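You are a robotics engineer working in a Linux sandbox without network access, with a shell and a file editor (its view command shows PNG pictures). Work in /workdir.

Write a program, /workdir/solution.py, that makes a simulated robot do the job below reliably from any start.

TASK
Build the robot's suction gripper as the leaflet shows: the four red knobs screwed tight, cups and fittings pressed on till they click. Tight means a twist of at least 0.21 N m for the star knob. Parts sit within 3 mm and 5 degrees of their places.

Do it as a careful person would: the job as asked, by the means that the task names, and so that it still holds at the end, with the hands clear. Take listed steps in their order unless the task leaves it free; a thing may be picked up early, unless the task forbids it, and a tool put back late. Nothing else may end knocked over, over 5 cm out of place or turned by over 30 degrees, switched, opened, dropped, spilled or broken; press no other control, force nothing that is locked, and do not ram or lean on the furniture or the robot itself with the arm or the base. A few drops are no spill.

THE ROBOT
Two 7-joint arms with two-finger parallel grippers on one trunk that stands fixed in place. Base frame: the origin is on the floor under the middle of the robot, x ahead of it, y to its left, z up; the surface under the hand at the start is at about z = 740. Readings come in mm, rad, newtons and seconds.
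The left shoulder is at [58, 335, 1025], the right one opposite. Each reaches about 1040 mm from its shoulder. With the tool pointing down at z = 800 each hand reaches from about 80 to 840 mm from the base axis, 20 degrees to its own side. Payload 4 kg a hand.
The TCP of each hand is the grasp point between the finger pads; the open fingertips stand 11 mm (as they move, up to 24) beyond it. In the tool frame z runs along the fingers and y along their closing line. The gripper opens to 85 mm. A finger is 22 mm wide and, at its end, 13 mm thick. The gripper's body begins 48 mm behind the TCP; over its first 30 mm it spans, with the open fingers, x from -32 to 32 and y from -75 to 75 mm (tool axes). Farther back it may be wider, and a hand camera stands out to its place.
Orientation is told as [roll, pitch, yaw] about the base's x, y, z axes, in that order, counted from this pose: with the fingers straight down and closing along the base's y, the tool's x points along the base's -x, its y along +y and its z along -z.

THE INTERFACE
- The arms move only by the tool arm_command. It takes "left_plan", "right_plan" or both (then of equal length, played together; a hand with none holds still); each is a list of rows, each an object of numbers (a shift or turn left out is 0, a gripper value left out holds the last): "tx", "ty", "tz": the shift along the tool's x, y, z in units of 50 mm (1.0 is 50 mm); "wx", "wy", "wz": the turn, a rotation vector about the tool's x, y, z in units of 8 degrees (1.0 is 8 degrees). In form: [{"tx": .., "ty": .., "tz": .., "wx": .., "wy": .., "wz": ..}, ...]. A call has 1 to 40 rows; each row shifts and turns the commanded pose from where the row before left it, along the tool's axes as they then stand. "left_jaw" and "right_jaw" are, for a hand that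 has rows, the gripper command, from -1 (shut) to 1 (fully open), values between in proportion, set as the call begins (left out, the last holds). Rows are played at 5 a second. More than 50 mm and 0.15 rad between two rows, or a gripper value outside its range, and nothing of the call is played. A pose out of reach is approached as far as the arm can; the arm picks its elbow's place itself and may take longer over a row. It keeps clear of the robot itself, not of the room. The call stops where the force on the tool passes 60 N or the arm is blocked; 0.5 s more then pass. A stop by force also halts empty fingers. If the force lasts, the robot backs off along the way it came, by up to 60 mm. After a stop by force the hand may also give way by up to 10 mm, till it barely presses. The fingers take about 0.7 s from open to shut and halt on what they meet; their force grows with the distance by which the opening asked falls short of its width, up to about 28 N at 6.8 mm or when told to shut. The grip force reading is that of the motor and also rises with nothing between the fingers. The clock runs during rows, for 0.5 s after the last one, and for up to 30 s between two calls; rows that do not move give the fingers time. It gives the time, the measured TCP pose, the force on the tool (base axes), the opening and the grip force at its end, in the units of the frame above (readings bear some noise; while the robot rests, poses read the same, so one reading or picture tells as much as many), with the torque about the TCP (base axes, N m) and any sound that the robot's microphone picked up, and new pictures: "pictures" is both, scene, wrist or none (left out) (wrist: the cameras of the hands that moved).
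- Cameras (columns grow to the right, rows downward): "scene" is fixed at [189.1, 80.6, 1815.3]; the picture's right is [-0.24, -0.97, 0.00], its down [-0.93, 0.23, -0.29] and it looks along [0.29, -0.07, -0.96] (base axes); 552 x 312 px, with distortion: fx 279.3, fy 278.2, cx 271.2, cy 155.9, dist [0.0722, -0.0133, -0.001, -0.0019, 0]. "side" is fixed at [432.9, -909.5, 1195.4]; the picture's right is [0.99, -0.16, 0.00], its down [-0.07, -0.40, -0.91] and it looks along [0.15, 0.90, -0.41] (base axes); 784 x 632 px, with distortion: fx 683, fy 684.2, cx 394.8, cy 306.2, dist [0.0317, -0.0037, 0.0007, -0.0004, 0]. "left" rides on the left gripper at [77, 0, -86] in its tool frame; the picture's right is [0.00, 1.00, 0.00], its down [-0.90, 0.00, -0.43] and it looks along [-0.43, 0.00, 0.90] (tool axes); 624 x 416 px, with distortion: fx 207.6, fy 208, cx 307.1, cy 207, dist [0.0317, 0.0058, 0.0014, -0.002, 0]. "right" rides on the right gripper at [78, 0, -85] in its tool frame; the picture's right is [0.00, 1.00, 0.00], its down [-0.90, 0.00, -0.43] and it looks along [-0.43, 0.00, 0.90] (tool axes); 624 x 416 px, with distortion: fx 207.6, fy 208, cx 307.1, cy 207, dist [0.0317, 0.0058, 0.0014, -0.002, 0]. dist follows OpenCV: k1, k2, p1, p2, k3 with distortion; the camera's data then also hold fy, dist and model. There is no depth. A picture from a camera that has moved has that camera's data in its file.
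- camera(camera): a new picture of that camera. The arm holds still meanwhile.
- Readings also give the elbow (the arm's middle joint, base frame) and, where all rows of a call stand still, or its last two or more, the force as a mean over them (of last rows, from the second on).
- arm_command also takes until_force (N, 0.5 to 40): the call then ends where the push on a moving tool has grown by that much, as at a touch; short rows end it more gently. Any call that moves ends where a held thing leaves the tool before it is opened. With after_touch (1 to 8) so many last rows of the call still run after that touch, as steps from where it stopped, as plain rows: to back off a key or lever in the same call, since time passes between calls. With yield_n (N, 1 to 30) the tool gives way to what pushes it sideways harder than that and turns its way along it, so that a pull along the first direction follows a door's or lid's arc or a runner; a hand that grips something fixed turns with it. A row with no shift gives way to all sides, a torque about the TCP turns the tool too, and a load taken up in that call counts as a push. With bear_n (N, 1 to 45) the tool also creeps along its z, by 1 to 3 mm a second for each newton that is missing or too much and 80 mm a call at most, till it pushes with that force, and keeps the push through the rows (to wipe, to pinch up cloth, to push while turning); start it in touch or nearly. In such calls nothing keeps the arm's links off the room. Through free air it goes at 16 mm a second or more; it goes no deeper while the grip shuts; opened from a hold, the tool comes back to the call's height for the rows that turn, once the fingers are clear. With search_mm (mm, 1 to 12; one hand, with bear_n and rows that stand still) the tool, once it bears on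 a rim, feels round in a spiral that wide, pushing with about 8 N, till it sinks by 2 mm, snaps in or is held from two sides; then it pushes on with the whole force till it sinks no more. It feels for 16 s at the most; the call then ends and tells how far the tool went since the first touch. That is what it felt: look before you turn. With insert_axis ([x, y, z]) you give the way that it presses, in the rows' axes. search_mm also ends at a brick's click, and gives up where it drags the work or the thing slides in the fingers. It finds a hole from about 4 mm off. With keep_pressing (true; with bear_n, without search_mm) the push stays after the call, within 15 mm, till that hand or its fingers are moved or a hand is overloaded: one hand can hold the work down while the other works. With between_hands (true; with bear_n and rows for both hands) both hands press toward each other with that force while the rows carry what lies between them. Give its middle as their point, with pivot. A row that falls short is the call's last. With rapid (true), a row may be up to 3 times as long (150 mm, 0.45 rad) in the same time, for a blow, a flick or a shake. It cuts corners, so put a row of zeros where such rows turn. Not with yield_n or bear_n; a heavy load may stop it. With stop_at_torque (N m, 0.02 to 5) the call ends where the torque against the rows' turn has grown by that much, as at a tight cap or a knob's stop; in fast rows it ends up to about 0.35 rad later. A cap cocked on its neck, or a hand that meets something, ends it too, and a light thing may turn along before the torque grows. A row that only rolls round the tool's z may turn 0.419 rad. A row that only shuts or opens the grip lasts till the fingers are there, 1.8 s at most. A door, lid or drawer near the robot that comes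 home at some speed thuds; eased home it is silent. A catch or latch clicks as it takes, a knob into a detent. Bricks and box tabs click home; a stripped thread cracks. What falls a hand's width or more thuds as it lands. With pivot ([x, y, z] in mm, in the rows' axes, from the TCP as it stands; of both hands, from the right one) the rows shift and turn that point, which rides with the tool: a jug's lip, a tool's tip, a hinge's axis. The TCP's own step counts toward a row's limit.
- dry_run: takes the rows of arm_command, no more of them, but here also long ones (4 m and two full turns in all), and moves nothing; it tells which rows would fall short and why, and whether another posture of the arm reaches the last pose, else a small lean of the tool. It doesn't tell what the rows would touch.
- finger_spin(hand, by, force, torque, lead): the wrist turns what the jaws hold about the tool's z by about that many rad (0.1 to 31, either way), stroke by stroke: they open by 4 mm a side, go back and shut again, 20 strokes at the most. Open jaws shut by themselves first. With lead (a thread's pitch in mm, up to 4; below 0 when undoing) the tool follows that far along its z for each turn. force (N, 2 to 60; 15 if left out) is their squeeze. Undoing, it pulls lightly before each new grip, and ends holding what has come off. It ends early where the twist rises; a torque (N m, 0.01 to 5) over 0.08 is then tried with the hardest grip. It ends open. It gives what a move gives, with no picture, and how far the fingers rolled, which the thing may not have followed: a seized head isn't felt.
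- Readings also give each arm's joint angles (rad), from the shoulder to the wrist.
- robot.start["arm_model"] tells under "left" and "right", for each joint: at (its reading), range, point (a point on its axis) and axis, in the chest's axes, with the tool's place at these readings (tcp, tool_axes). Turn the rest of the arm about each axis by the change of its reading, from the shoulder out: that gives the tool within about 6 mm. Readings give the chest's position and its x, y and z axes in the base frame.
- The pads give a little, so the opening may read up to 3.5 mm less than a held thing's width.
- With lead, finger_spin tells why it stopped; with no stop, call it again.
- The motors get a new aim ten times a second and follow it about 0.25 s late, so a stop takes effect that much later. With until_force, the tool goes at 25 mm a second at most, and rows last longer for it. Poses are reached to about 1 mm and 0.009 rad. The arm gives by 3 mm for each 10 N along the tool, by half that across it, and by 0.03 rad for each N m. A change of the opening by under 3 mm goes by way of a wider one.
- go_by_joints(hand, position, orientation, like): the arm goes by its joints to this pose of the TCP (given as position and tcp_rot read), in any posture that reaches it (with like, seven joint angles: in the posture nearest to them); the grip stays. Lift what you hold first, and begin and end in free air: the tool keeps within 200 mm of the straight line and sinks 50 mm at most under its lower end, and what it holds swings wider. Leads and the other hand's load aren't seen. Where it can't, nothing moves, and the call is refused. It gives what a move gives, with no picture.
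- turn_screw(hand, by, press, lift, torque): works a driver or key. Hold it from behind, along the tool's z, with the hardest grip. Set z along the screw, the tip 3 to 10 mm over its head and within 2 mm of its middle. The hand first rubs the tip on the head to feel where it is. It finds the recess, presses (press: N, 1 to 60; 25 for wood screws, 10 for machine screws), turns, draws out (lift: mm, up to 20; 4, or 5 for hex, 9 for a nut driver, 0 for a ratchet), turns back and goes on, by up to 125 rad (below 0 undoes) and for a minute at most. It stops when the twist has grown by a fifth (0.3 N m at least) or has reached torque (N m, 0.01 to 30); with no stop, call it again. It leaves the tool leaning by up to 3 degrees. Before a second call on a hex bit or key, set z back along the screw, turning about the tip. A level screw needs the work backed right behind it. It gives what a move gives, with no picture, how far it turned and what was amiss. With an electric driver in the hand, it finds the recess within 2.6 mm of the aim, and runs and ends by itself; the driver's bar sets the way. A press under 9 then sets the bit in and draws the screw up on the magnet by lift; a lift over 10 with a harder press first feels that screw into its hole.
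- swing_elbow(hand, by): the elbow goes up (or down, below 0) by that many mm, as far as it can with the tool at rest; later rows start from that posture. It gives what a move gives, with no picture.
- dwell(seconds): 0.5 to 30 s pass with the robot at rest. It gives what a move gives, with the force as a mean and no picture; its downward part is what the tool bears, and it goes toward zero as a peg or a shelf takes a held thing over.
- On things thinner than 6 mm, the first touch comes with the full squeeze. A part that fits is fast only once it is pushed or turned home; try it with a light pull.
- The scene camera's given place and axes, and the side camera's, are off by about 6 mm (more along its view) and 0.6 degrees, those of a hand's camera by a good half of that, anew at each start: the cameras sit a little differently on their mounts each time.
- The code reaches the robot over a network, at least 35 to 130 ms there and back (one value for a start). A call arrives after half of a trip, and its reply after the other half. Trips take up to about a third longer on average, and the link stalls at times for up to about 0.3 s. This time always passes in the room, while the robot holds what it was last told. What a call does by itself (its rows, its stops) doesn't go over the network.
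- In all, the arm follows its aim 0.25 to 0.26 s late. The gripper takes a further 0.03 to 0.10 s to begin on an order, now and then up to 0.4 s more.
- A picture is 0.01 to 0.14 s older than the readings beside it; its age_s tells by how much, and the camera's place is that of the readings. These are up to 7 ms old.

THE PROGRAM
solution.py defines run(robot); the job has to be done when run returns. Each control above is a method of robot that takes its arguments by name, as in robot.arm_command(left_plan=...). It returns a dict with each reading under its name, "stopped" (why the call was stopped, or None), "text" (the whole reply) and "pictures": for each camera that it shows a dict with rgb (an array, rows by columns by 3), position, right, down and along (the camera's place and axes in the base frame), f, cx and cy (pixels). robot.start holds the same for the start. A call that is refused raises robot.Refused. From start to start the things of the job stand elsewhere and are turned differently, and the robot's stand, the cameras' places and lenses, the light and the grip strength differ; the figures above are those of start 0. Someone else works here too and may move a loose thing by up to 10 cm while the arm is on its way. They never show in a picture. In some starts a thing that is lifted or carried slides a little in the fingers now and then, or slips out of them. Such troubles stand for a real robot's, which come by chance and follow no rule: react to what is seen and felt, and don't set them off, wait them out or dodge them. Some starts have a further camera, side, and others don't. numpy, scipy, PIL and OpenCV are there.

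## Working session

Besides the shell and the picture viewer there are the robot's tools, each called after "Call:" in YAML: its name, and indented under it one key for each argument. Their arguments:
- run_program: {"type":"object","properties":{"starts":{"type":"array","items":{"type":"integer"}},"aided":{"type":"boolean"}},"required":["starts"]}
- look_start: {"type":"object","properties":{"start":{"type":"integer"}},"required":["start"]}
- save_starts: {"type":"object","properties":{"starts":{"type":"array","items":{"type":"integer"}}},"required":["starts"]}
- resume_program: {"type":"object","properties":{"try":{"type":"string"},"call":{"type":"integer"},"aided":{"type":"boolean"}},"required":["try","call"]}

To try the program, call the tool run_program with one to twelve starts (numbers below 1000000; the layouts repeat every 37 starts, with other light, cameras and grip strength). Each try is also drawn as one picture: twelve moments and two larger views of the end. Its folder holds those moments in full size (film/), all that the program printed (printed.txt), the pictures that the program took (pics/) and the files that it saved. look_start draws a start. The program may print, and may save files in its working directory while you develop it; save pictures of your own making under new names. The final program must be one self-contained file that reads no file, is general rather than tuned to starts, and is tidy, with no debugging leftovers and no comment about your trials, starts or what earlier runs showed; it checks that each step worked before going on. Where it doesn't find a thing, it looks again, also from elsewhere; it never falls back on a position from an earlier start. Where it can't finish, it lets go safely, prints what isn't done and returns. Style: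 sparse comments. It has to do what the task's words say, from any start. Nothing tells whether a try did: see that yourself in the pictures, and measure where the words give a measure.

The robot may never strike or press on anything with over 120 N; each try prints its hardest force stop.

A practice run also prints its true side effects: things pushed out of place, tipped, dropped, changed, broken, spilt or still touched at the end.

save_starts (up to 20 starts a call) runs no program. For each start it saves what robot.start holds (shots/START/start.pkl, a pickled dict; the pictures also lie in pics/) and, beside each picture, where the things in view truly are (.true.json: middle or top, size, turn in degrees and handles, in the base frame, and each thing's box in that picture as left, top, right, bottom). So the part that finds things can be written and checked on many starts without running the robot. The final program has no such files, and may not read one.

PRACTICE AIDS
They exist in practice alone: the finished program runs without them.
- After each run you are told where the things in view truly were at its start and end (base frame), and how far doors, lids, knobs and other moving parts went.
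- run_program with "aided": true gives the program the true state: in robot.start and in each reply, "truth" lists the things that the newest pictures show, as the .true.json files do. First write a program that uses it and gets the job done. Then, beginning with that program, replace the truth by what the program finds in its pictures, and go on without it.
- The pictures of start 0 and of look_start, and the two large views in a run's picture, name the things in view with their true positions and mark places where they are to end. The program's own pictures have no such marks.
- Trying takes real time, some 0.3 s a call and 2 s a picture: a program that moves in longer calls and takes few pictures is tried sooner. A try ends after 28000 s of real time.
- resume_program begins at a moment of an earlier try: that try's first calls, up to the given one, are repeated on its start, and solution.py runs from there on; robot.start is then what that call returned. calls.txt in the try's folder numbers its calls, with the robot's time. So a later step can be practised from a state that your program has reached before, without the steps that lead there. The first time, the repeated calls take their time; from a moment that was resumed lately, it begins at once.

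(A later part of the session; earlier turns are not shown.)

```bash
cd /workdir; cat src/g_job.py
```

```text
# ---------------------------------------------------------------- the job

def another_first(choices, part):
    first = part.failures // 2 % len(choices)
    return choices[first:] + choices[:first]


class Job:
    def __init__(self, robot):
        self.link = Link(robot)
        self.both = [Arm(self.link, name) for name in ("left", "right")]
        self.random = np.random.default_rng(0)
        self.arms, self.slots = [], []
        self.world = self.held = self.as_gripped = None

    # ------------------------------------------------------------ moving

    def park(self, arm):
        if not arm.parked:
            if self.world and self.world.leaflet is not None:
                self.go(arm, arm.rest_pose(), alone=False)
            else:
                self.fly(arm, arm.rest_pose())
            arm.unwind()
            arm.parked = True

    def fly(self, arm, *goals):
        """Moves high above the table, for as long as it is not known what stands there."""
        up = at_height(arm.aim, max(arm.aim[2, 3], TABLE + 300))
        self.follow(arm, [arm.within_reach(pose) for pose in (up, *goals)], opening=85)

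    def make_way_for(self, arm):
        self.park(self.both[self.both[0] is arm])

    def route(self, arm, goal, then=()):
        """A clear way to the goal from which the arm can also go on through further poses, or None."""
        self.make_way_for(arm)
        return self.own_route(arm, goal, then)

    def own_route(self, arm, goal, then=()):
        if self.held:
            balls, bodies = loaded_hand(self.held.part.kind, self.held.hold, self.held.width), self.world.bodies(self.held.part)
        else:
            balls, bodies = hand_balls(arm.opening), self.world.bodies()
        for way in itertools.islice(routes(arm, goal, balls, bodies, self.world.hub), 3):
            if arm.can_follow(way + list(then)):
                return way
        return None

    def follow(self, arm, way, opening=None):
        arrived = arm.move(*way, opening=opening)
        self.check_grip()
        if not arrived:
            raise Trouble("the arm was stopped on its way")

    def go(self, arm, goal, then=(), alone=True):
        way = self.route(arm, goal, then) if alone else self.own_route(arm, goal)
        if way is None:
            raise Trouble("there is no clear way for the arm")
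        self.follow(arm, way)

    # ------------------------------------------------------------ looking

    def find_hub(self):
        views = [View(picture) for name, picture in self.link.state["pictures"].items() if name != "side"]
        for arm in self.both:
            self.park(arm)
        for attempt in range(3):
            hub = spot_plate(views)
            self.arms = [arm for arm in self.both if hub is not None
                         and arm.spare_reach(frame(hub[:3, 3] + UP * 130, TOOL_DOWN)) > -25]
            circled = [view for arm in self.arms for view in self.circle(arm, hub[:3, 3], attempt * 0.2)]
            hub = calibrate(hub, circled) if circled else None
            if hub is not None:
                self.world = World(face_filter_side(hub, circled))
                return circled
            for arm, y in itertools.product(self.both, (120, 380)):
                views.append(self.look_down(arm, np.array([450 + 60 * attempt, arm.side * y, TABLE + 330]), 0))
        raise Trouble("the hub was not found")

    def circle(self, arm, centre, phase):
        self.make_way_for(arm)
        self.fly(arm)
        for twist, z in ((0, 300), (-2.3, 200), (-0.8, 150), (0.8, 200), (2.3, 150)):
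            yaw = arm.easy_yaw(centre) + arm.side * twist * (1 - phase)
            arm.move(arm.within_reach(frame(centre + UP * z - heading(yaw) * (z - 190) * 0.6, tool_axes(yaw))), opening=85)
            yield arm.look()

    def look_down(self, arm, spot, twist):
        self.make_way_for(arm)
        self.fly(arm, frame(spot, tool_axes(arm.easy_yaw(spot) + twist)))
        return arm.look()

    def survey(self):
        views = self.find_hub()
        world = self.world
        for side, y in itertools.product((-1, 1), (60, 270, 480)):
            arm, spot = max(self.arms, key=lambda arm: arm.side * side), apply(world.hub, (80, side * y, 305))
            twist = wrap(bearing(world.hub[:3, 1] * side) - arm.easy_yaw(spot))
            views.append(self.look_down(arm, spot, np.clip(twist, -2.3, 2.3)))
        for arm in self.arms:
            own = [view for view in views if view.arm is arm]
            world.tints[arm] = table_tint(own, world.hub)
            arm.lens = [world.prepare(view) for view in own][0]
        world.find_leaflet(views)
        world.discover(views[::-1])
        self.slots = leaflet_steps(world.hub)
        self.search(views)

    def look(self, arm):
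        view = self.world.prepare(arm.look())
        if not self.held:
            self.world.revise(view)
        return view

    def look_at(self, points, weights=None, earlier=None):
        weights = np.ones(len(points)) if weights is None else weights
        choices = [choice for arm in self.arms for choice in viewpoints(arm, points, weights, self.world, self.random, earlier)]
        for _, arm, pose in sorted(choices, key=lambda choice: -choice[0] * (0.85 if choice[1].parked else 1)):
            way = self.route(arm, pose)
            if way:
                self.follow(arm, way)
                if arm.opening < 80:
                    arm.set_jaws(85)
                return self.look(arm)
        raise Trouble("there is no place to look from")

    def search(self, seen=()):
        """Looks for the missing parts: where they were last, under the plate, and all over the table."""
        world = self.world
        x, y = np.mgrid[TABLE_NEAR + 20:TABLE_FAR:22, -TABLE_SIDE + 20:TABLE_SIDE:22].reshape(2, -1)
        out = np.maximum(abs(x), abs(y))
        points = apply(world.hub, np.stack([x, y, np.where(out < 62, PLATE_TOP + 12, 16)], 1))
        weights = world.on_table(points) * np.where((out > 62) & (out < 105), 10.0, 0.3 if seen else 0.1)
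        for kind in set(world.missing()) & set(world.last_seen):
            weights *= 1 + 2000 * np.exp(-length((points - world.last_seen[kind])[:, :2]) / 40) / np.where(weights > 1, 100, 1)
        views = list(seen)
        while world.missing() and len(views) < len(seen) + 16:
            shown = [visibility(view.arm, view.tool[None], points, world.hub)[0] for view in views]
            views.insert(0, self.look_at(points, weights * np.prod(1 - 0.9 * np.array(shown), 0)))
            world.discover(views, spills=not seen)

    def examine(self, part):
        """Settles from two sides how a part lies."""
        points = apply(part.pose, SKINS[part.kind][::5])
        first = self.look_at(points)
        views = [first, self.look_at(points, earlier=first.pose[:3, 3])]
        if part in self.world.parts:
            self.world.settle(part, views)

    # ------------------------------------------------------------ gripping

    def check_grip(self):
        held = self.held
        if held and held.arm.opening < held.width - 6:
            self.held = None
            held.arm.set_jaws(held.opening)
            self.world.forget(held.part, held.arm.pose[:3, 3])
            raise Trouble(f"the {held.part.kind} slipped out of the fingers")

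    def choose(self, plans, further=lambda plan: []):
        """Takes the hand to the first of the plans that the arm can carry out."""
        for plan in plans:
            tool = grip_pose(plan.part, plan.hold, plan.skew)
            out = shifted(tool, plan.way_out)
            way = self.route(plan.arm, shifted(tool, -65 * tool[:3, 2]), [tool, out, shifted(out, UP * 25)] + further(plan))
            if way:
                self.follow(plan.arm, way)
                return plan
        raise Trouble("the arm cannot take any of the planned grips")

    def pick(self, plan):
        arm, part, world = plan.arm, plan.part, self.world
        expected = part.pose
        arm.set_jaws(plan.opening)
        view = self.look(arm)
        if part in world.parts:
            world.confirm(view, part)
        if part.kind not in OBLONG:  # its spin about its own axis does not matter
            part.pose = frame(part.pose[:3, 3], turn(np.cross(expected[:3, 2], part.pose[:3, 2])) @ expected[:3, :3])
        if part not in world.parts or not part.examined or length(apply(part.pose - expected, SKINS[part.kind])).max() > 7:
            raise Trouble(f"the {part.kind} is not as it was")
        tool = grip_pose(part, plan.hold, plan.skew)
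        arm.move(shifted(tool, -50 * tool[:3, 2]))
        if not arm.move(tool, step=10, until_force=6) or abs(arm.set_jaws(0) - plan.width + 0.5) > 3.5:
            arm.set_jaws(plan.opening)
            arm.shift(-55 * tool[:3, 2])
            part.sureness, part.examined = 0, False
            raise Trouble(f"the {part.kind} was not gripped")
        pose, closing = arm.pose @ inverse(plan.hold), arm.pose[:3, 1]
        miss = part.middle - apply(pose, MIDDLES[part.kind])
        part.pose = shifted(pose, (miss - closing * (miss @ closing)) * ([0, 0, 1] if plan.skew else 1))
        self.held = plan
        view = self.look(arm)
        window = world.window(view, part, 8)
        _, pose = refine([window], part.pose, np.array([[*np.cross(closing, UP), 0, 0, 0]]), step=1.5, finest=0.05)
        match, _, pixels = window.judge(pose)
        debug("in-hand", part.kind, "match %.2f" % match, (pose[:3, 3] - part.pose[:3, 3]) @ arm.pose[:3, :3], "miss", miss @ arm.pose[:3, :3])
        if match > 0.8 and pixels > 150 and length(pose[:3, 3] - part.pose[:3, 3]) < 5:
            part.pose = pose
        self.held = plan._replace(hold=inverse(part.pose) @ arm.pose)
        self.as_gripped = Part(part.kind, part.pose), view, world.masks(view, part.middle, part)("red" if part.kind == "knob" else "blue")
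        for way in [UP * 2.5, plan.way_out] * int(plan.way_out.any()) + [UP * 20]:
            clear = arm.shift(way, 8)
            self.check_grip()
            if not clear:
                raise Trouble(f"the {part.kind} caught on something")

    def check_hold(self):
        """Compares a picture of the held part with how it was gripped."""
        held = self.held
        view = self.look(held.arm)
        self.check_grip()
        return not slid(*self.as_gripped, view)

    def release(self):
        held, self.held = self.held, None
        held.arm.set_jaws(held.opening)
        held.arm.shift(-30 * held.arm.aim[:3, 2], 8)
        held.arm.move(shifted(held.arm.aim, -25 * held.arm.aim[:3, 2]))

    def set_down(self, slot=None, avoid=()):
        held = self.held
        arm, part = held.arm, held.part
        for place in itertools.islice(free_places(self.world, self.slots, self.arms, held, slot, avoid), 8):
            way = self.route(arm, shifted(place @ held.hold, UP * 25), [place @ held.hold])
            if way:
                break
        else:
            raise Trouble(f"there is no place to set the {part.kind} down")
        self.follow(arm, way)
        firm = self.check_hold()
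        if arm.move(shifted(place @ held.hold, UP * 12), step=5, until_force=3):
            arm.shift(-UP * 20, 3, step=3)
        self.check_grip()
        part.pose = resting(part.kind, place[:3, :3], *apply(arm.pose @ inverse(self.held.hold), MIDDLES[part.kind])[:2])
        part.sureness, part.examined = 0, firm and part.upright
        self.release()
        self.look(arm)

    # ------------------------------------------------------------ making room

    def forecast(self):
        """Goes through the open slots in thought; gives the plans for the first and the parts that will be hard to get at."""
        waiting = self.world.loose()
        built, first, blocked = self.world.bodies(*waiting), None, []
        for slot in (slot for slot in self.slots if not slot.part):
            parts = sorted((part for part in waiting if part.kind == slot.kind),
                           key=lambda part: length(part.middle - slot.pose[:3, 3]) + 200 * part.failures)
            plans = []
            for part in parts:
                plans = direct_plans(part, slot, self.arms, built + [b for other in waiting if other is not part for b in other.bodies()])
                if plans:
                    break
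            if parts:
                waiting.remove(plans[0].part if plans else parts[0])
                blocked += [(parts[0], slot)] * (not plans)
            first = plans if first is None else first
            built = built + slot.bodies()
        return first, blocked

    def rescue(self, part, slot, behind=()):
        """Moves a part, or else one that is in its way, to where it is easier to get at."""
        world = self.world
        if part.sureness < 0.3:
            self.look_at(apply(part.pose, SKINS[part.kind][::5]))
            if part not in world.parts:
                return
        booms = [boom for boom in world.loose("boom") if boom is not part and boom.upright]
        covered = abs(world.local(part.middle)[:2]).max() < PLATE_HALF + 12 and part.middle[2] < TABLE + PLATE_UNDER
        plans = loose_plans(part, self.arms, world.bodies(part))
        if covered and (not plans or plans[0].cost > 6.5 or part.failures % 2):
            strokes = rake_strokes(part, booms, self.arms, world.hub, world.bodies)
            if strokes:
                return self.rake(part, another_first(strokes, part))
        if plans:
            self.pick(self.choose(another_first(plans[:8] + plans[8::3], part)))
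            return self.set_down(slot, behind)
        near = sorted((other for other in world.loose() if other not in (part, *behind)), key=lambda other: length(other.middle - part.middle))
        for count in range(1, min(len(near), 6) * (len(behind) < 2)):
            def without(*parts):
                return world.bodies(*parts, *near[:count])
            if loose_plans(part, self.arms, without(part)) or covered and rake_strokes(part, booms, self.arms, world.hub, without):
                return self.rescue(near[count - 1], None, (*behind, part))
        raise Trouble(f"the {part.kind} cannot be got at")

    def rake(self, part, strokes):
        plan = self.choose([stroke.plan for stroke in strokes], lambda plan: next(list(s.poses) for s in strokes if s.plan is plan))
        self.pick(plan)
        arm = plan.arm
        first, start, last = next(stroke.poses for stroke in strokes if stroke.plan is plan) @ inverse(plan.hold) @ self.held.hold
        self.go(arm, shifted(first, UP * 20))
        if not self.check_hold():
            raise Trouble("the boom slid in the fingers")
        arm.move(first)
        entered = arm.move(start, step=10, until_force=5)
        if entered:
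            arm.move(last, step=3, until_force=8)
            way = arm.aim[:3, 3] - start[:3, 3]
            part.pose, part.examined = shifted(part.pose, way * max(1 - 3 / (length(way) + 1e-9), 0)), False
            arm.move(start, step=10, until_force=6)
        part.sureness = 0
        arm.move(first, step=10, until_force=6)
        self.check_grip()
        arm.shift(UP * 20)
        self.set_down(avoid=[part])
        if not entered:
            raise Trouble(f"the boom did not get behind the {part.kind}")

    # ------------------------------------------------------------ fitting

    def mount(self, slot, plans):
        def over(plan, hold):
            return shifted(plan.place @ hold, UP * (slot.entry + 18))

        plans = sorted(plans, key=lambda plan: plan.cost + 0.8 * plan.arm.parked)
        plan = self.choose(another_first(plans[:8], plans[0].part), lambda plan: [over(plan, plan.hold), plan.place @ plan.hold])
        self.pick(plan)
        arm, part = plan.arm, plan.part
        self.go(arm, over(plan, self.held.hold))
        if not self.check_hold() and part.failures % 3 < 2:
            raise Trouble(f"the {part.kind} slid in the fingers")
        seat, errors = plan.place @ self.held.hold, []
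        for height in (9, 6, 3):
            arm.move(shifted(seat, UP * (slot.entry + height)), step=5, until_force=5)
            errors.append(arm.pose[:3, 3] - arm.aim[:3, 3])
        aim = shifted(seat, -np.mean(errors, 0))
        self.link.sounds.clear()
        fit = {"boom": self.lay_boom, "knob": self.screw_knob}.get(part.kind, self.press_on)
        try:
            fit(arm, slot, seat, aim)
        except Trouble:
            if self.held:
                arm.shift(UP * (seat[2, 3] + slot.entry + 18 - arm.aim[2, 3]), 10)
            raise
        part.pose, part.mounted, slot.part = shifted(slot.pose, -UP * 6 * (part.kind == "knob")), True, part
        self.release()
        match, share, _ = self.world.window(self.look(arm), part).judge(part.pose)
        debug("mounted", part.kind, "%.2f %.2f" % (match, share))
        if share > 0.2 and match < 0.45:
            slot.part = None
            self.world.forget(part, part.middle)
            raise Trouble(f"the {part.kind} did not stay in its place")

    def touch(self, arm, seat, aim, force):
        """Lowers the part onto its seat; tells how far above that it stopped."""
        arm.move(at_height(aim, arm.aim[2, 3]))
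        arm.move(shifted(aim, -UP * 2.5), step=3, until_force=force)
        self.check_grip()
        debug("touch", arm.pose[:3, 3] - seat[:3, 3], arm.read("contact_force"))
        return arm.pose[2, 3] - seat[2, 3]

    def lay_boom(self, arm, slot, seat, aim):
        if self.touch(arm, seat, aim, 5) > 2:
            arm.bear([{}] * 5, bear_n=9, search_mm=4)
            if self.touch(arm, seat, frame((*arm.pose[:2, 3], aim[2, 3]), aim[:3, :3]), 6) > 4.5:
                raise Trouble("the boom did not go onto its stud")

    def holds_fast(self, arm):
        """Tries a light pull."""
        arm.move(at_height(arm.aim, arm.pose[2, 3]))
        before = arm.aim
        fast = not arm.shift(UP * 5, 3.5, step=1.5)
        self.check_grip()
        if fast:
            arm.move(before)
        return fast

    def press_on(self, arm, slot, seat, aim):
        self.touch(arm, seat, aim, 5)
        for options in (dict(bear_n=22, search_mm=4), dict(bear_n=35)):
            if not self.link.latched() and ("search_mm" in options or arm.pose[2, 3] - seat[2, 3] < slot.entry - 3):
                arm.bear([{}] * 6, **options)
                self.check_grip()
                debug("press", arm.pose[:3, 3] - seat[:3, 3], self.link.sounds)
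        if not self.link.latched():
            raise Trouble(f"the {slot.kind} did not click")

    def screw_knob(self, arm, slot, seat, aim):
        offsets = [heading(a) * r for r, n in ((0, 1), (1.4, 6), (2.6, 9)) for a in np.arange(n) * 2 * np.pi / n]
        for offset in offsets:
            if self.touch(arm, seat, shifted(aim, offset), 3) < 1.1:
                break
            arm.move(at_height(arm.aim, aim[2, 3] + 4.5))
        else:
            raise Trouble("the knob did not go onto its stud")
        stud = slot.pose[:3, 3]
        start = shifted(at_height(arm.aim, arm.pose[2, 3]), -UP)
        axis = stud + aim[:3, 3] - seat[:3, 3] + offset
        turned = [frame(axis - UP * a / (2 * np.pi), turn_z(-a)) @ shifted(start, -axis) for a in np.linspace(0, STROKE, 30)]
        arm.play(arm.rows([arm.aim] + turned))
        arm.aim = turned[-1]
        if not self.holds_fast(arm):
            raise Trouble("the knob's thread did not take")
        self.tighten(arm, slot, frame((*(stud + aim[:3, 3] - seat[:3, 3])[:2], arm.aim[2, 3]), arm.aim[:3, :3]))

    def tighten(self, arm, slot, centred):
        def roll(angle):
            return [{}] * 3 + [{"wz": np.degrees(angle / 11) / 8}] * 11

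        held, self.held = self.held, None
        arm.move(centred, opening=held.opening - 2)
        for _ in range(7):
            arm.play([{"tz": 0.667 / 50}] + roll(-STROKE)[1:], held.opening - 2)
            reply = arm.play(roll(STROKE), 0, stop_at_torque=0.2)
            arm.aim = shifted(arm.aim, -UP * 0.667)
            if reply["stopped"]:
                break
        for _ in range(4):
            reply = self.link.call("finger_spin", hand=arm.name, by=12, force=20, torque=0.29, lead=1)
            arm.aim, self.held = arm.pose, held
            if "torque asked" in (reply["stopped"] or ""):
                return
        self.held = None
        raise Trouble("the knob did not get tight")

    # ------------------------------------------------------------ the whole

    def let_go(self):
        """After trouble: puts down what is held, if need be on the spot."""
        for _ in range(2):
            try:
                self.check_grip()
                if self.held:
                    self.set_down()
            except Trouble as trouble:
                print(f"{trouble}.")
        if self.held:
            arm, part = self.held.arm, self.held.part
            arm.shift(UP * (TABLE - arm.aim[2, 3]), 3)
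            self.world.forget(part, arm.pose[:3, 3])
            self.release()

    def rest(self, wanted=True):
        for arm in self.both * wanted:
            try:
                self.park(arm)
            except Trouble:
                arm.shift(-60 * arm.aim[:3, 2])
                arm.shift(UP * 60)

    def step(self, slot):
        world = self.world
        if world.last_seen or not world.loose(slot.kind):
            self.search()
            world.last_seen.clear()
        for part in world.loose():
            if not part.examined:
                return self.examine(part)
        plans, blocked = self.forecast()
        blocked = sorted((item for item in blocked if item[0].failures < 4 or item[1] is slot),
                         key=lambda item: (item[0].failures, -abs(world.local(item[0].middle)[:2]).max()))
        if not blocked and not plans:
            raise Trouble(f"no {slot.kind} was found")
        part = blocked[0][0] if blocked else plans[0].part
        debug("step", slot.kind, part.kind, world.local(part.middle), "blocked", len(blocked))
        try:
            self.rescue(*blocked[0]) if blocked else self.mount(slot, plans)
        except Trouble:
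            part.failures += 1
            raise

    def build(self):
        self.survey()
        for slot in self.slots:
            troubles = 0
            for _ in range(60):
                if slot.part or troubles >= 14:
                    break
                try:
                    self.step(slot)
                except Trouble as trouble:
                    print(f"{trouble}; trying again.")
                    troubles += 1
                    self.let_go()
                    self.rest(troubles % 2 == 0)
            if not slot.part:
                raise Trouble(f"a {slot.kind} could not be fitted")


def run(robot):
    job = Job(robot)
    try:
        job.build()
    except Trouble as trouble:
        print(f"Stopping: {trouble}.")
    job.rest()
    undone = [slot.kind for slot in job.slots if not slot.part] if job.slots else list(COUNTS)
    print("Not fitted: " + ", ".join(undone) + "." if undone else "The gripper is built.")
```

```bash
cd /workdir; cat src/dev.py src/t_drop.py; cat st.sh seg.sh dl.py q7.py s1.py; ls runs
```

```text
# ---- development wrapper
import pickle, time
np.set_printoptions(suppress=True, precision=2, linewidth=200)
_look, _n = Arm.look, [0]
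def _save(self, *a, **k):
    v = _look(self, *a, **k)
    pickle.dump(dict(pic=self.link.state['pictures'][self.name], tool=v.tool, opening=v.opening, arm=self.name, mount=self.mount,
                     given=self.given_mount, truth=self.link.state.get('truth')), open(f'v{_n[0]:03d}.pkl', 'wb'))
    _n[0] += 1
    return v
Arm.look = _save
_call = Link.call
LIMIT = [2200]
_log = open('log.txt', 'w')
def _logged(self, control, **a):
    r = _call(self, control, **a)
    if r.get('time', 0) > LIMIT[0]: raise SystemError('time limit')
    h = a.get('hand') or ('left' if 'left_plan' in a else 'right')
    opts = {k: (round(v, 2) if isinstance(v, float) else v) for k, v in a.items() if not k.endswith('plan')}
    if 'left_position' in r:
        _log.write(f"{r['time']} {control[:6]} {h[0]} n{len(a.get(h + '_plan', []))} {opts} p{r[h + '_position']} r{r[h + '_tcp_rot']} F{r[h + '_contact_force']} Tz{r[h + '_torque'][2]} w{r[h + '_grip_width']} j{np.round(r[h + '_joint angles'], 1).tolist()} v{_n[0]}\n")
    for l in r['text'].split('\n'):
        if not l.startswith(('left_', 'right_', 'time', 'chest')) and 'joints allow' not in l and l.strip(): _log.write('    | ' + l[:260] + '\n')
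    _log.flush()
    return r
Link.call = _logged

_job = [None]
def debug(*a):
    t = _job[0].link.state['time'] if _job[0] else 0
    line = '%.0f ' % t + ' '.join(str(x) for x in a)
    _log.write('#### ' + line + '\n'); _log.flush()
_print = print
def print(*a):
    _print(*a); debug('PRINT', *a)
_init = Job.__init__
def _init2(self, robot):
    _init(self, robot); _job[0] = self
Job.__init__ = _init2
_pick = Job.pick
def _pick2(self, plan):
    debug('pick', plan.part.kind, plan.arm.name, 'cost %.1f' % plan.cost, 'lean %.0f' % np.degrees(lean_of(plan.part.pose @ plan.hold)), plan.way_out)
    _pick(self, plan)
Job.pick = _pick2
_chk = Job.check_hold
def _chk2(self):
    h = self.held.hold
    r = _chk(self)
    T = [t for t in (self.link.state.get('truth') or []) if self.held.part.kind in t['name']]
    if T:
        p = self.held.part; top = SKINS[p.kind][:, 2].max()
        m = apply(self.held.arm.pose @ inverse(h), UP * top / 2)
        t = min(T, key=lambda t: length(np.array(t['centre']) - m))
        debug('truth-in-hand (tool axes)', (np.array(t['centre']) - m) @ self.held.arm.pose[:3, :3])
    return r
Job.check_hold = _chk2
_run = run
def run(robot):
    t0 = time.time()
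    try:
        _run(robot)
    except Exception:
        import traceback; e = traceback.format_exc(); print(e[-60:] if 'SystemError' in e else e[-1200:])
    j = _job[0]
    if j.world: pickle.dump(j.world.hub, open('hub.pkl', 'wb')); pickle.dump({a.name: a.mount for a in j.arms}, open('mounts.pkl', 'wb'))
    print('real %.0f sim %.0f cpu %.0f' % (time.time() - t0, j.link.state['time'], time.process_time()))
def _build(self):
    self.survey()
    w = self.world
    rng = np.random.default_rng(int(abs(self.link.robot.start['left_position'][0]) * 10))
    def attempt(f, n=1):
        for _ in range(n):
            try:
                f(); return True
            except Trouble as t:
                print(f"{t}"); self.let_go()
    if rng.random() < 0.6:
        for slot in self.slots[:3]:
            for _ in range(12):
                if not slot.part: attempt(lambda: self.step(slot))
    for kind in rng.permutation(list(COUNTS)):
        slot = next(s for s in self.slots if s.kind == kind and not s.part)
        def plans_for(p): return direct_plans(p, slot, self.arms, w.bodies(p))
        options = [pl for p in w.loose(kind) for pl in plans_for(p)[:3]]
        if not options: continue
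        def drop():
            plan = self.choose(options); self.pick(plan); arm = plan.arm
            for _ in range(10):
                spot = apply(w.hub, (*rng.uniform(-125, 125, 2), rng.uniform(135, 160)))
                goal = frame(spot, tool_axes(arm.easy_yaw(spot) + rng.uniform(-1, 1), np.append(rng.uniform(-.25, .25, 2), 0)))
                way = self.route(arm, goal)
                if way: break
            self.follow(arm, way); arm.set_jaws(plan.opening + 10); arm.play([{}] * 5)
            self.held = None; w.forget(plan.part, arm.pose[:3, 3])
        if not attempt(drop): continue
        old = list(w.parts); t0 = self.link.state['time']; ok = False; told = False
        for k in range(14):
            def one():
                if w.missing(): self.search(); w.last_seen.clear()
                for p in w.loose():
                    if not p.examined: return self.examine(p)
                for p in w.loose():
                    if p not in old and (p.level > TABLE or not p.upright or p.kind == kind and not plans_for(p)):
                        debug('PRINT rescue', p.kind, w.local(p.middle), p.pose[2, :3])
                        try: return self.rescue(p, slot if p.kind == kind else None)
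                        except Trouble: p.failures += 1; raise
                raise StopIteration
            try:
                if not attempt(one): self.rest(k % 2)
            except StopIteration:
                ok = not w.missing(); break
            if not told:
                T = [t for t in (self.link.state.get('truth') or []) if kind in t['name'] and all(length(p.middle - t['centre']) > 12 for p in old)]
                if T: debug('PRINT truth', kind, w.local(T[0]['centre']), T[0]['tilt']); told = True
        print('DROP', kind, 'ok' if ok else 'FAILED', round(self.link.state['time'] - t0))
    raise SystemError
Job.build = _build
LIMIT[0] = 1700
_p2 = print
def print(*a):
    (_p2 if a[0] == 'DROP' or 'Traceback' in a[0] or 'File' in a[0] or 'real' in a[0] else lambda *a: debug('PRINT', *a))(*a)
for r in "$@"; do echo "== $r"; grep '^####' runs/$r/log.txt | grep ' step \|PRINT\|settle\| pick ' | cut -c6- | sed -E 's/\[array.*//; s/blocked /b/; s/(\.[0-9])[0-9]+/\1/g; s/  +/ /g; s/\[0\. 0\. 0\.\]//; s/step [a-z]+ /> /; s/; trying again//' | cut -c1-90 | awk '/ pick /{printf " | %s %s %s/%s",$3,$4,$6,$8;next}{printf "\n%s",$0}END{print ""}' | tail -n +2 | head -${N:-40}; done
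# seg.sh run t0 t1 [width]
awk -v a=$2 -v b=$3 '$1=="####"{if($2>=a&&$2<=b)print;p=0;next} /^    \|/{if(p)print;next} $1>=a&&$1<=b{p=1;print;next}{p=0}' runs/$1/log.txt | grep -v 'every row' | sed -E 's/ arm_co//; s/; the commanded pose.*//; s/the force on the tool changed by as much as was asked/TOUCH/; s/\(left hand\)|\(right hand\)//; s/, /,/g; s/ j\[[^]]*\]//' | cut -c1-${4:-170}
import sys,re
for r in sys.argv[1:]:
    print('==',r);out=[];last=None;n=0
    for l in open(f'runs/{r}/log.txt'):
        if not l.startswith('####') or 'PRINT' not in l: continue
        f=l.split(None,2);t=f[1];m=re.sub(r'\s+',' ',f[2].replace('PRINT ','').strip());m=re.sub(r'(\d)\.\d*(?=[ \]])',r'\1',m) if not m.startswith('rescue') else re.sub(r'\[ ?(-?\d+)\.\d* (-?\d+)\.\d* (-?\d+)\.\d* ?\] \[.* (-?[\d.]+) ?\]',r'[\1 \2 \3] \4',m)
        m=m.replace('the ','').replace('[ ','[').replace(' ]',']').replace('found','+').replace('forget','-').replace('rescue','R').replace(' 0','',0)
        if m.startswith(('+','-')): m=re.sub(r'\].*',']',m)
        out.append(f'{t}:{m}' if m.startswith(('DROP','truth')) else m)
        if m.startswith('DROP') or m.startswith('real'):
            s='; '.join(out);ok=' ok ' in m and int(m.split()[-1])<150
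            print('  *',(s[:0]+' '.join(x for x in out if 'truth' in x or 'DROP' in x)) if ok else s[:430]+(' ... '+out[-1] if len(s)>430 else ''));out=[]
from p1 import *
def kindof(n): return next((k for k in COUNTS if k in n),None)
class Lazy:
    def __init__(s,r):
        s.r=r;s.m=pickle.load(open(f'runs/{r}/mounts.pkl','rb'));s.arms={};s.n=len(glob.glob(f'runs/{r}/v[0-9]*.pkl'));s.w=None
    def __len__(s): return s.n
    def __getitem__(s,i):
        if isinstance(i,slice): return [s[k] for k in range(s.n)[i]]
        if i>=s.n: raise IndexError
        d=pickle.load(open(f'runs/{s.r}/v{i:03d}.pkl','rb'));a=s.arms.setdefault(d['arm'],FakeArm(d,s.m[d['arm']]));a.pose=d['tool'];a.opening=d['opening']
        v=View(d['pic'],a);return s.w.prepare(v) if s.w else v
def setup(r):
    V=Lazy(r);hub=pickle.load(open(f'runs/{r}/hub.pkl','rb'));w=World(hub);S=V[:16 if len(V.m)>1 else 11]
    for a in V.arms.values(): w.tints[a]=table_tint([v for v in S if v.arm is a],hub)
    for v in S: w.prepare(v)
    w.find_leaflet(S);V.w=w;return V,w
def true_parts(r,i,old=()):
    d=pickle.load(open(f'runs/{r}/v{i:03d}.pkl','rb'));P=[]
    for t in d['truth']:
        k=kindof(t['name'])
        if k:
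            p=Part(k,frame(np.array(t['centre'])-UP*SKINS[k][:,2].max()/2,turn_z(np.radians(t['yaw']))));p.mounted=t['centre'][2]>800;p.tilt=t['tilt'];P.append(p)
    return P
def vat(r,t):
    n=0
    for l in open(f'runs/{r}/log.txt'):
        f=l.split()
        if l[0].isdigit():
            if "'pictures'" in l and float(f[0])<=t+.6: n=int(f[-1][1:])
    return n
# planner-only simulation: s1.py layouts... (m12 = mirrored)
from tl import *
G=mod('a_geo.py','b_parts.py','c_cam.py','d_see.py','e_arm.py','f_plan.py','g_job.py');G['debug']=lambda *a:None;globals().update(G)
import f2
np.set_printoptions(suppress=True,precision=0,linewidth=200)
class L: pass
class Done(Exception): pass
def make(name):
    s=int(name.lstrip('m'));w0,_=f2.world(s);lk=L();lk.state=load(s)
    M=np.diag([1,-1,1,1.]) if name[0]=='m' else np.eye(4);mir=lambda T:M@T@M
    w=World(mir(w0.hub));w.leaflet=mir(w0.leaflet);w.parts=[Part(p.kind,mir(p.pose),1) for p in w0.parts]
    j=Sim.__new__(Sim);j.link=lk;j.both=[SimArm(lk,n) for n in('left','right')];j.world=w;j.held=None;j.slots=leaflet_steps(w.hub);j.log=[]
    j.arms=[a for a in j.both if a.spare_reach(frame(w.hub[:3,3]+UP*130,TOOL_DOWN))>-25];j.random=np.random.default_rng(0)
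    for a in j.both: a.at=a.aim=a.rest_pose();a.parked=True;a.open=85
    return j
class SimArm(Arm):
    at=None
    pose=property(lambda s:s.at if s.at is not None else Arm.pose.fget(s))
    opening=property(lambda s:s.open)
    def read(s,w): return np.array([0,.5,0,1.4,0,1.4,-s.side*s.twist(s.aim)]) if w=='joint angles' else Arm.read(s,w)
    def can_follow(s,g): return True
    def move(s,*g,**k): s.at=s.aim=g[-1];s.parked=False;return True
    def set_jaws(s,o): s.open=o;return o
    def unwind(s): pass
class Sim(Job):
    def look(s,arm): pass
    def look_at(s,*a,**k): pass
    def search(s): pass
    def examine(s,p): p.examined=True;p.sureness=1
    def check_hold(s): return True
    def check_grip(s): pass
    def pick(s,plan):
        T=grip_pose(plan.part,plan.hold,plan.skew);plan.arm.move(shifted(T,plan.way_out+UP*22));plan.arm.open=plan.width;s.held=plan
        s.log.append('%s:%s%s'%(plan.part.kind[:3],plan.arm.name[0],'/%.0f'%np.degrees(lean_of(T)) if lean_of(T)>.3 else ''))
    def rake(s,part,strokes): s.log.append('RAKE(%s %.1f)'%(part.kind,strokes[0].plan.cost));Job.rake(s,part,strokes)
    def mount(s,slot,plans):
        plans=sorted(plans,key=lambda p:p.cost+.8*p.arm.parked);plan=s.choose(plans[:8]);s.pick(plan);s.log.pop()
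        s.go(plan.arm,shifted(plan.place@plan.hold,UP*(slot.entry+18)));plan.arm.move(plan.place@plan.hold)
        p=plan.part;p.pose,p.mounted,slot.part=shifted(slot.pose,-UP*6*(p.kind=='knob')),True,p;s.release();s.log.append('.')
    def step(s,slot):
        s.n=getattr(s,'n',0)+1
        if s.n>40: raise Done
        Job.step(s,slot)
    def survey(s): pass
if __name__=='__main__':
  for name in sys.argv[1:]:
    j=make(name);t0=time.time();G['print']=lambda m:j.log.append('['+m[:44]+']')
    try: j.build();r='ok'
    except (Trouble,Done) as e: r='FAIL '+str(e)
    print(name,r,'%.0fs'%(time.time()-t0),' '.join(j.log).replace('. ','.')[:420],flush=True)
003_start0
004_start0
005_start0
006_start0
007_start0
008_start0
009_start0
010_start0
011_start0
012_start0
013_start0
014_start0
015_start0
016_start1
016_start16
016_start2
016_start33
017_start20
017_start24
018_start20
018_start24
019_start11
019_start17
019_start2
019_start22
019_start33
019_start35
020_start16
020_start21
020_start22
020_start29
020_start35
020_start4
021_start38
021_start44
021_start49
021_start58
021_start62
021_start64
021_start70
021_start72
022_start74
022_start77
022_start79
022_start80
022_start83
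022_start87
022_start92
022_start94
```

```bash
cd /workdir; python dl.py 022_start83 022_start87 022_start92 022_start94 | cut -c1-420; cat q8.py sv.py p1.py tl.py | head -90
```

```text
== 022_start83
  * 366:truth filter [-49 -20 74] 90 394:DROP filter ok 41
  * 438:truth sensor [65 -119 10] 93 472:DROP sensor ok 58
  * 512:truth silencer [155 49 9] 91 575:DROP silencer ok 80
  * 613:truth cup [118 2 17] 79 644:DROP cup ok 47
  * - boom [71 289 9]; 811:DROP boom FAILED 145
  * - ejector [-144 -280 20]; + ejector [183 -70 12]; - ejector [183 -70 12]; + ejector [183 -70 12]; - ejector [183 -70 12]; + ejector [183 -70 12]; - ejector [183 -70 12]; 1058:truth ejector [182 -70 12] 90; + ejector [182 -70 12]; - ejector [182 -70 12]; + ejector [182 -70 12]; - ejector [182 -70 12]; + ejector [184 -71 20]; - ejector [185 -71 20]; + ejector [183 -70 12]; - ejector [182 -69 12]; + ejector [182 -69
== 022_start87
  * 388:truth sensor [51 -176 10] 93 456:DROP sensor ok 91
  * - cup [170 -38 15]; 658:DROP cup FAILED 180
  * - filter [-170 -395 21]; 900:DROP filter FAILED 212
  * - knob [-179 76 10]; + knob [-91 185 13]; 1188:truth knob [-91 186 14] 90; R knob [-91 185 13] -0.; R knob [-91 185 13] -0.; ^^^^^^^^^^^^^^^^^^^^^^^^^^^^^^^; real 2869 sim 1704 cpu 520
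== 022_start92
  * 183:truth filter [160 -180 14] 90 227:DROP filter ok 60
  * 284:truth sensor [-107 -86 10] 93 404:DROP sensor ok 143
  * - boom [3 249 9]; + boom [331 123 11]; - boom [331 123 11]; 464:truth boom [1 2 75] 0; + boom [368 106 11]; - boom [368 106 11]; + boom [431 -152 11]; - boom [431 -152 11]; + boom [540 -121 16]; R boom [500 -148 16] -0.99; - boom [500 -148 16]; boom is not as it was; + boom [407 153 11]; R boom [439 107 11] 0.; - boom [439 107 11]; boom is not as it was; + boom [455 68 16]; R boom [433 101 11] -0.93; boom cannot 
  * - knob [-148 -10 10]; + knob [71 81 72]; 902:truth knob [69 83 74] 95; R knob [70 82 73] -0.1; R knob [65 225 13] -0.; R knob [64 252 13] -0.; R knob [66 249 13] 0.; R knob [64 246 13] -0.04; R knob [65 243 13] -0.; R knob [66 251 13] 0.; 1166:DROP knob FAILED 281
  * - cup [129 4 15]; + cup [347 -82 15]; 1224:truth cup [346 -83 15] 180; R cup [347 -83 15] -1.; cup cannot be got at; R cup [347 -83 15] -1.; cup cannot be got at; R cup [347 -83 15] -1.; cup cannot be got at; R cup [347 -83 15] -1.; cup cannot be got at; R cup [347 -83 15] -1.; cup cannot be got at; R cup [347 -83 15] -1.; cup cannot be got at; R cup [347 -83 15] -1.; cup cannot be got at; R cup [347 -83 15] -1.;
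  * - ejector [90 -277 20]; + ejector [271 -54 12]; 1365:truth ejector [269 -52 12] 90; R ejector [272 -51 9] 0.27; R ejector [216 -275 12] 0.; R ejector [215 -274 12] 1.; ejector is not as it was; 1457:DROP ejector ok 183
  * py", line 1898, in _build; real 3910 sim 1457 cpu 1299
== 022_start94
  * - knob [153 -108 10]; + knob [18 -98 10]; 298:truth knob [15 -95 10] 180; R knob [15 -94 10] -1.; R knob [15 -94 10] -1.; - boom [264 76 9]; + boom [199 94 9]; - knob [51 -125 10]; + knob [15 -96 13]; R knob [15 -97 10] 1.; 505:DROP knob ok 221
  * - silencer [-159 -201 19]; + silencer [359 -30 8]; 543:truth silencer [72 19 9] 91; R silencer [340 -17 25] 0.17; - silencer [340 -17 25]; silencer is not as it was; + silencer [377 84 8]; - silencer [377 84 8]; + silencer [423 -66 8]; - silencer [423 -66 8]; + silencer [137 363 19]; - silencer [137 363 19]; + silencer [362 140 19]; R silencer [360 167 20] 0.14; - silencer [360 167 20]; silencer is not as it was;
  * - boom [198 94 9]; + boom [0 228 9]; - knob [-20 134 10]; 874:truth boom [-3 227 15] 0; + knob [11 105 12]; R knob [8 106 13] 0.05; R knob [7 106 13] 0.04; R knob [-12 125 13] 0.01; 1053:DROP boom ok 200
  * 1098:truth filter [220 -64 14] 90 1130:DROP filter ok 50
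  * - cup [-153 44 15]; + cup [44 206 15]; 1179:truth cup [42 206 15] 180; R cup [42 206 15] -1.; cup cannot be got at; R cup [42 206 15] -1.; cup cannot be got at; R cup [42 206 15] -1.; cup cannot be got at; R cup [42 206 15] -1.; cup cannot be got at; R cup [42 206 15] -1.; cup cannot be got at; R cup [42 206 15] -1.; cup cannot be got at; R cup [42 206 15] -1.; cup cannot be got at; R cup [42 206 15] -1.; cup can
  * - sensor [71 -280 23]; + sensor [176 130 9]; 1240:truth sensor [165 155 10] 93; R sensor [166 154 9] -0.04; R sensor [166 175 9] -0.04; - knob [-9 275 10]; + knob [-10 274 10]; R sensor [166 176 9] -0.04; R sensor [166 177 9] -0.04; R sensor [166 176 9] -0.04; 1461:DROP sensor ok 246
  * - ejector [-109 223 20]; + ejector [-34 -150 12]; - ejector [-34 -150 12]; 1496:truth ejector [-34 -150 12] 90; + ejector [-34 -150 12]; R ejector [-37 -149 10] 0.98; ejector cannot be got at; R ejector [-37 -149 10] 0.98; ejector cannot be got at; R ejector [-37 -149 10] 0.98; ejector cannot be got at; R ejector [-37 -149 10] 0.98; ejector cannot be got at; R ejector [-37 -149 10] 0.98; ejector cannot be got at;
  * py", line 1898, in _build; real 3722 sim 1556 cpu 1316
# q8.py run,time,kind ... : crop, colour maps
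from q7 import *
out=[];S={}
for a in sys.argv[1:]:
    r,t,k=a.split(',')[:3];i=int(t[1:]) if t[0]=='v' else vat(r,float(t))
    if r not in S: S[r]=setup(r)
    V,w=S[r];v=V[i];w.parts=true_parts(r,i)
    p=min([p for p in w.parts if p.kind==k],key=lambda p:length(p.middle-v.tool[:3,3]))
    cx,cy=v.project(p.middle).astype(int);c=KEY_COLOUR[k]
    m=v.maps[c].astype(float);u=w.masks(v,p.middle,p)('dark');dk=v.maps['dark'].astype(float)
    crop=lambda im:cv2.resize(np.pad(im,((90,90),(90,90),(0,0)))[cy+45:cy+135,cx+45:cx+135],None,fx=2.3,fy=2.3,interpolation=cv2.INTER_NEAREST)
    out.append(np.vstack([crop(v.rgb[:,:,::-1]),crop(np.stack([u*120,m*255,dk*255],2).astype(np.uint8))]))
    print(a,i,w.local(p.middle),p.tilt,np.round(w.window(v,p).judge(p.pose),2).tolist(),w.tints[v.arm].round(2).tolist())
while len(out)%6: out.append(out[0]*0)
cv2.imwrite('v/a.png',np.vstack([np.hstack(out[k:k+6]) for k in range(0,len(out),6)]))
# sv.py run cols scale crop(x0,y0,x1,y1|-) idx...
import sys,pickle,cv2,numpy as np
r,cols,sc,crop=sys.argv[1],int(sys.argv[2]),float(sys.argv[3]),sys.argv[4];ims=[]
for i in sys.argv[5:]:
    d=pickle.load(open(f'runs/{r}/v{int(i):03d}.pkl','rb'));im=d['pic']['rgb'][:,:,::-1].copy()
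    if crop!='-': x0,y0,x1,y1=map(int,crop.split(','));im=im[y0:y1,x0:x1]
    im=cv2.resize(im,None,fx=sc,fy=sc,interpolation=cv2.INTER_CUBIC);cv2.putText(im,i,(4,16),0,.6,(0,255,255),2);ims.append(im)
while len(ims)%cols: ims.append(ims[0]*0)
cv2.imwrite('v/a.png',np.vstack([np.hstack(ims[k:k+cols]) for k in range(0,len(ims),cols)]))
from tl import *
globals().update(mod('a_geo.py','b_parts.py','c_cam.py','d_see.py'))
np.set_printoptions(suppress=True,precision=1,linewidth=200)
def getviews(r):
    mounts=pickle.load(open(f'runs/{r}/mounts.pkl','rb'));arms={};V=[]
    for f in sorted(glob.glob(f'runs/{r}/v[0-9]*.pkl')):
        d=pickle.load(open(f,'rb'));a=arms.setdefault(d['arm'],FakeArm(d,mounts[d['arm']]));a.pose=d['tool'];a.opening=d['opening']
        V.append(View(d['pic'],a))
    return V,arms
def report(w,s):
    T=truth(s);used=set()
    for p in w.parts:
        c=[(length(p.middle[:2]-t['centre'][:2]),i) for i,t in enumerate(T) if p.kind in t['name']];d,i=min(c)
        dy=np.degrees(bearing(p.pose[:3,0]))-T[i]['yaw'];m=60 if p.kind=='knob' else 360;dy=(dy+m/2)%m-m/2
        if d<20: used.add(i)
        if 1 or d>2.5 or (p.kind not in ROUND and abs(dy)>6) or not p.upright: print('  ',p.kind,w.local(p.middle),'err %.1f yaw %.0f sure %.2f'%(d,0 if p.kind in ROUND else dy,p.sureness),p.upright)
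    print(s,len(w.parts),'missing',[(t['name'],w.local(t['centre'])) for i,t in enumerate(T) if i not in used])
def overlay(v,w):
    im=v.rgb[:,:,::-1].copy();im[v.hand>0]+=np.array([40,0,0],np.uint8)
    im=cv2.resize(im,None,fx=2,fy=2,interpolation=cv2.INTER_CUBIC)
    for so,pl in w.bodies():
        P=apply(pl,so.corners)
        if apply(inverse(v.pose),P)[:,2].min()<20: continue
        cv2.polylines(im,[cv2.convexHull(((v.project(P)*2+.5)*16).astype(np.int32))],True,(0,255,0),1,cv2.LINE_AA,4)
    return im
if __name__=='__main__':
  for r in sys.argv[1:]:
    V,arms=getviews(r);w=World(pickle.load(open(f'runs/{r}/hub.pkl','rb')));t0=time.time()
    for a in arms.values(): w.tints[a]=table_tint([v for v in V if v.arm is a],w.hub)
    for v in V: w.prepare(v)
    w.find_leaflet(V);print('leaflet',w.local(w.leaflet[:3,3]),time.time()-t0)
    w.discover(V[::-1])
    print(time.time()-t0);report(w,int(r.split('start')[1]))
    cv2.imwrite('v/a.png',np.vstack([np.hstack([overlay(V[i],w) for i in row]) for row in((3,7),(10,13))]))
import pickle,glob,json,sys,time
import numpy as np,cv2
def mod(*files):
    import builtins;builtins.debug=lambda *a:None
    g={}
    for f in files: exec(compile(open('/workdir/src/'+f).read(),f,'exec'),g)
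    return g
from lib import truth,load
HUB=pickle.load(open('/workdir/hubs_true.pkl','rb'))
class FakeArm:
    def __init__(s,d,mount=None): s.pose=d['tool'];s.opening=d['opening'];s.mount=d['mount'] if mount is None else mount;s.name=d['arm'];s.given_mount=d['given']
```

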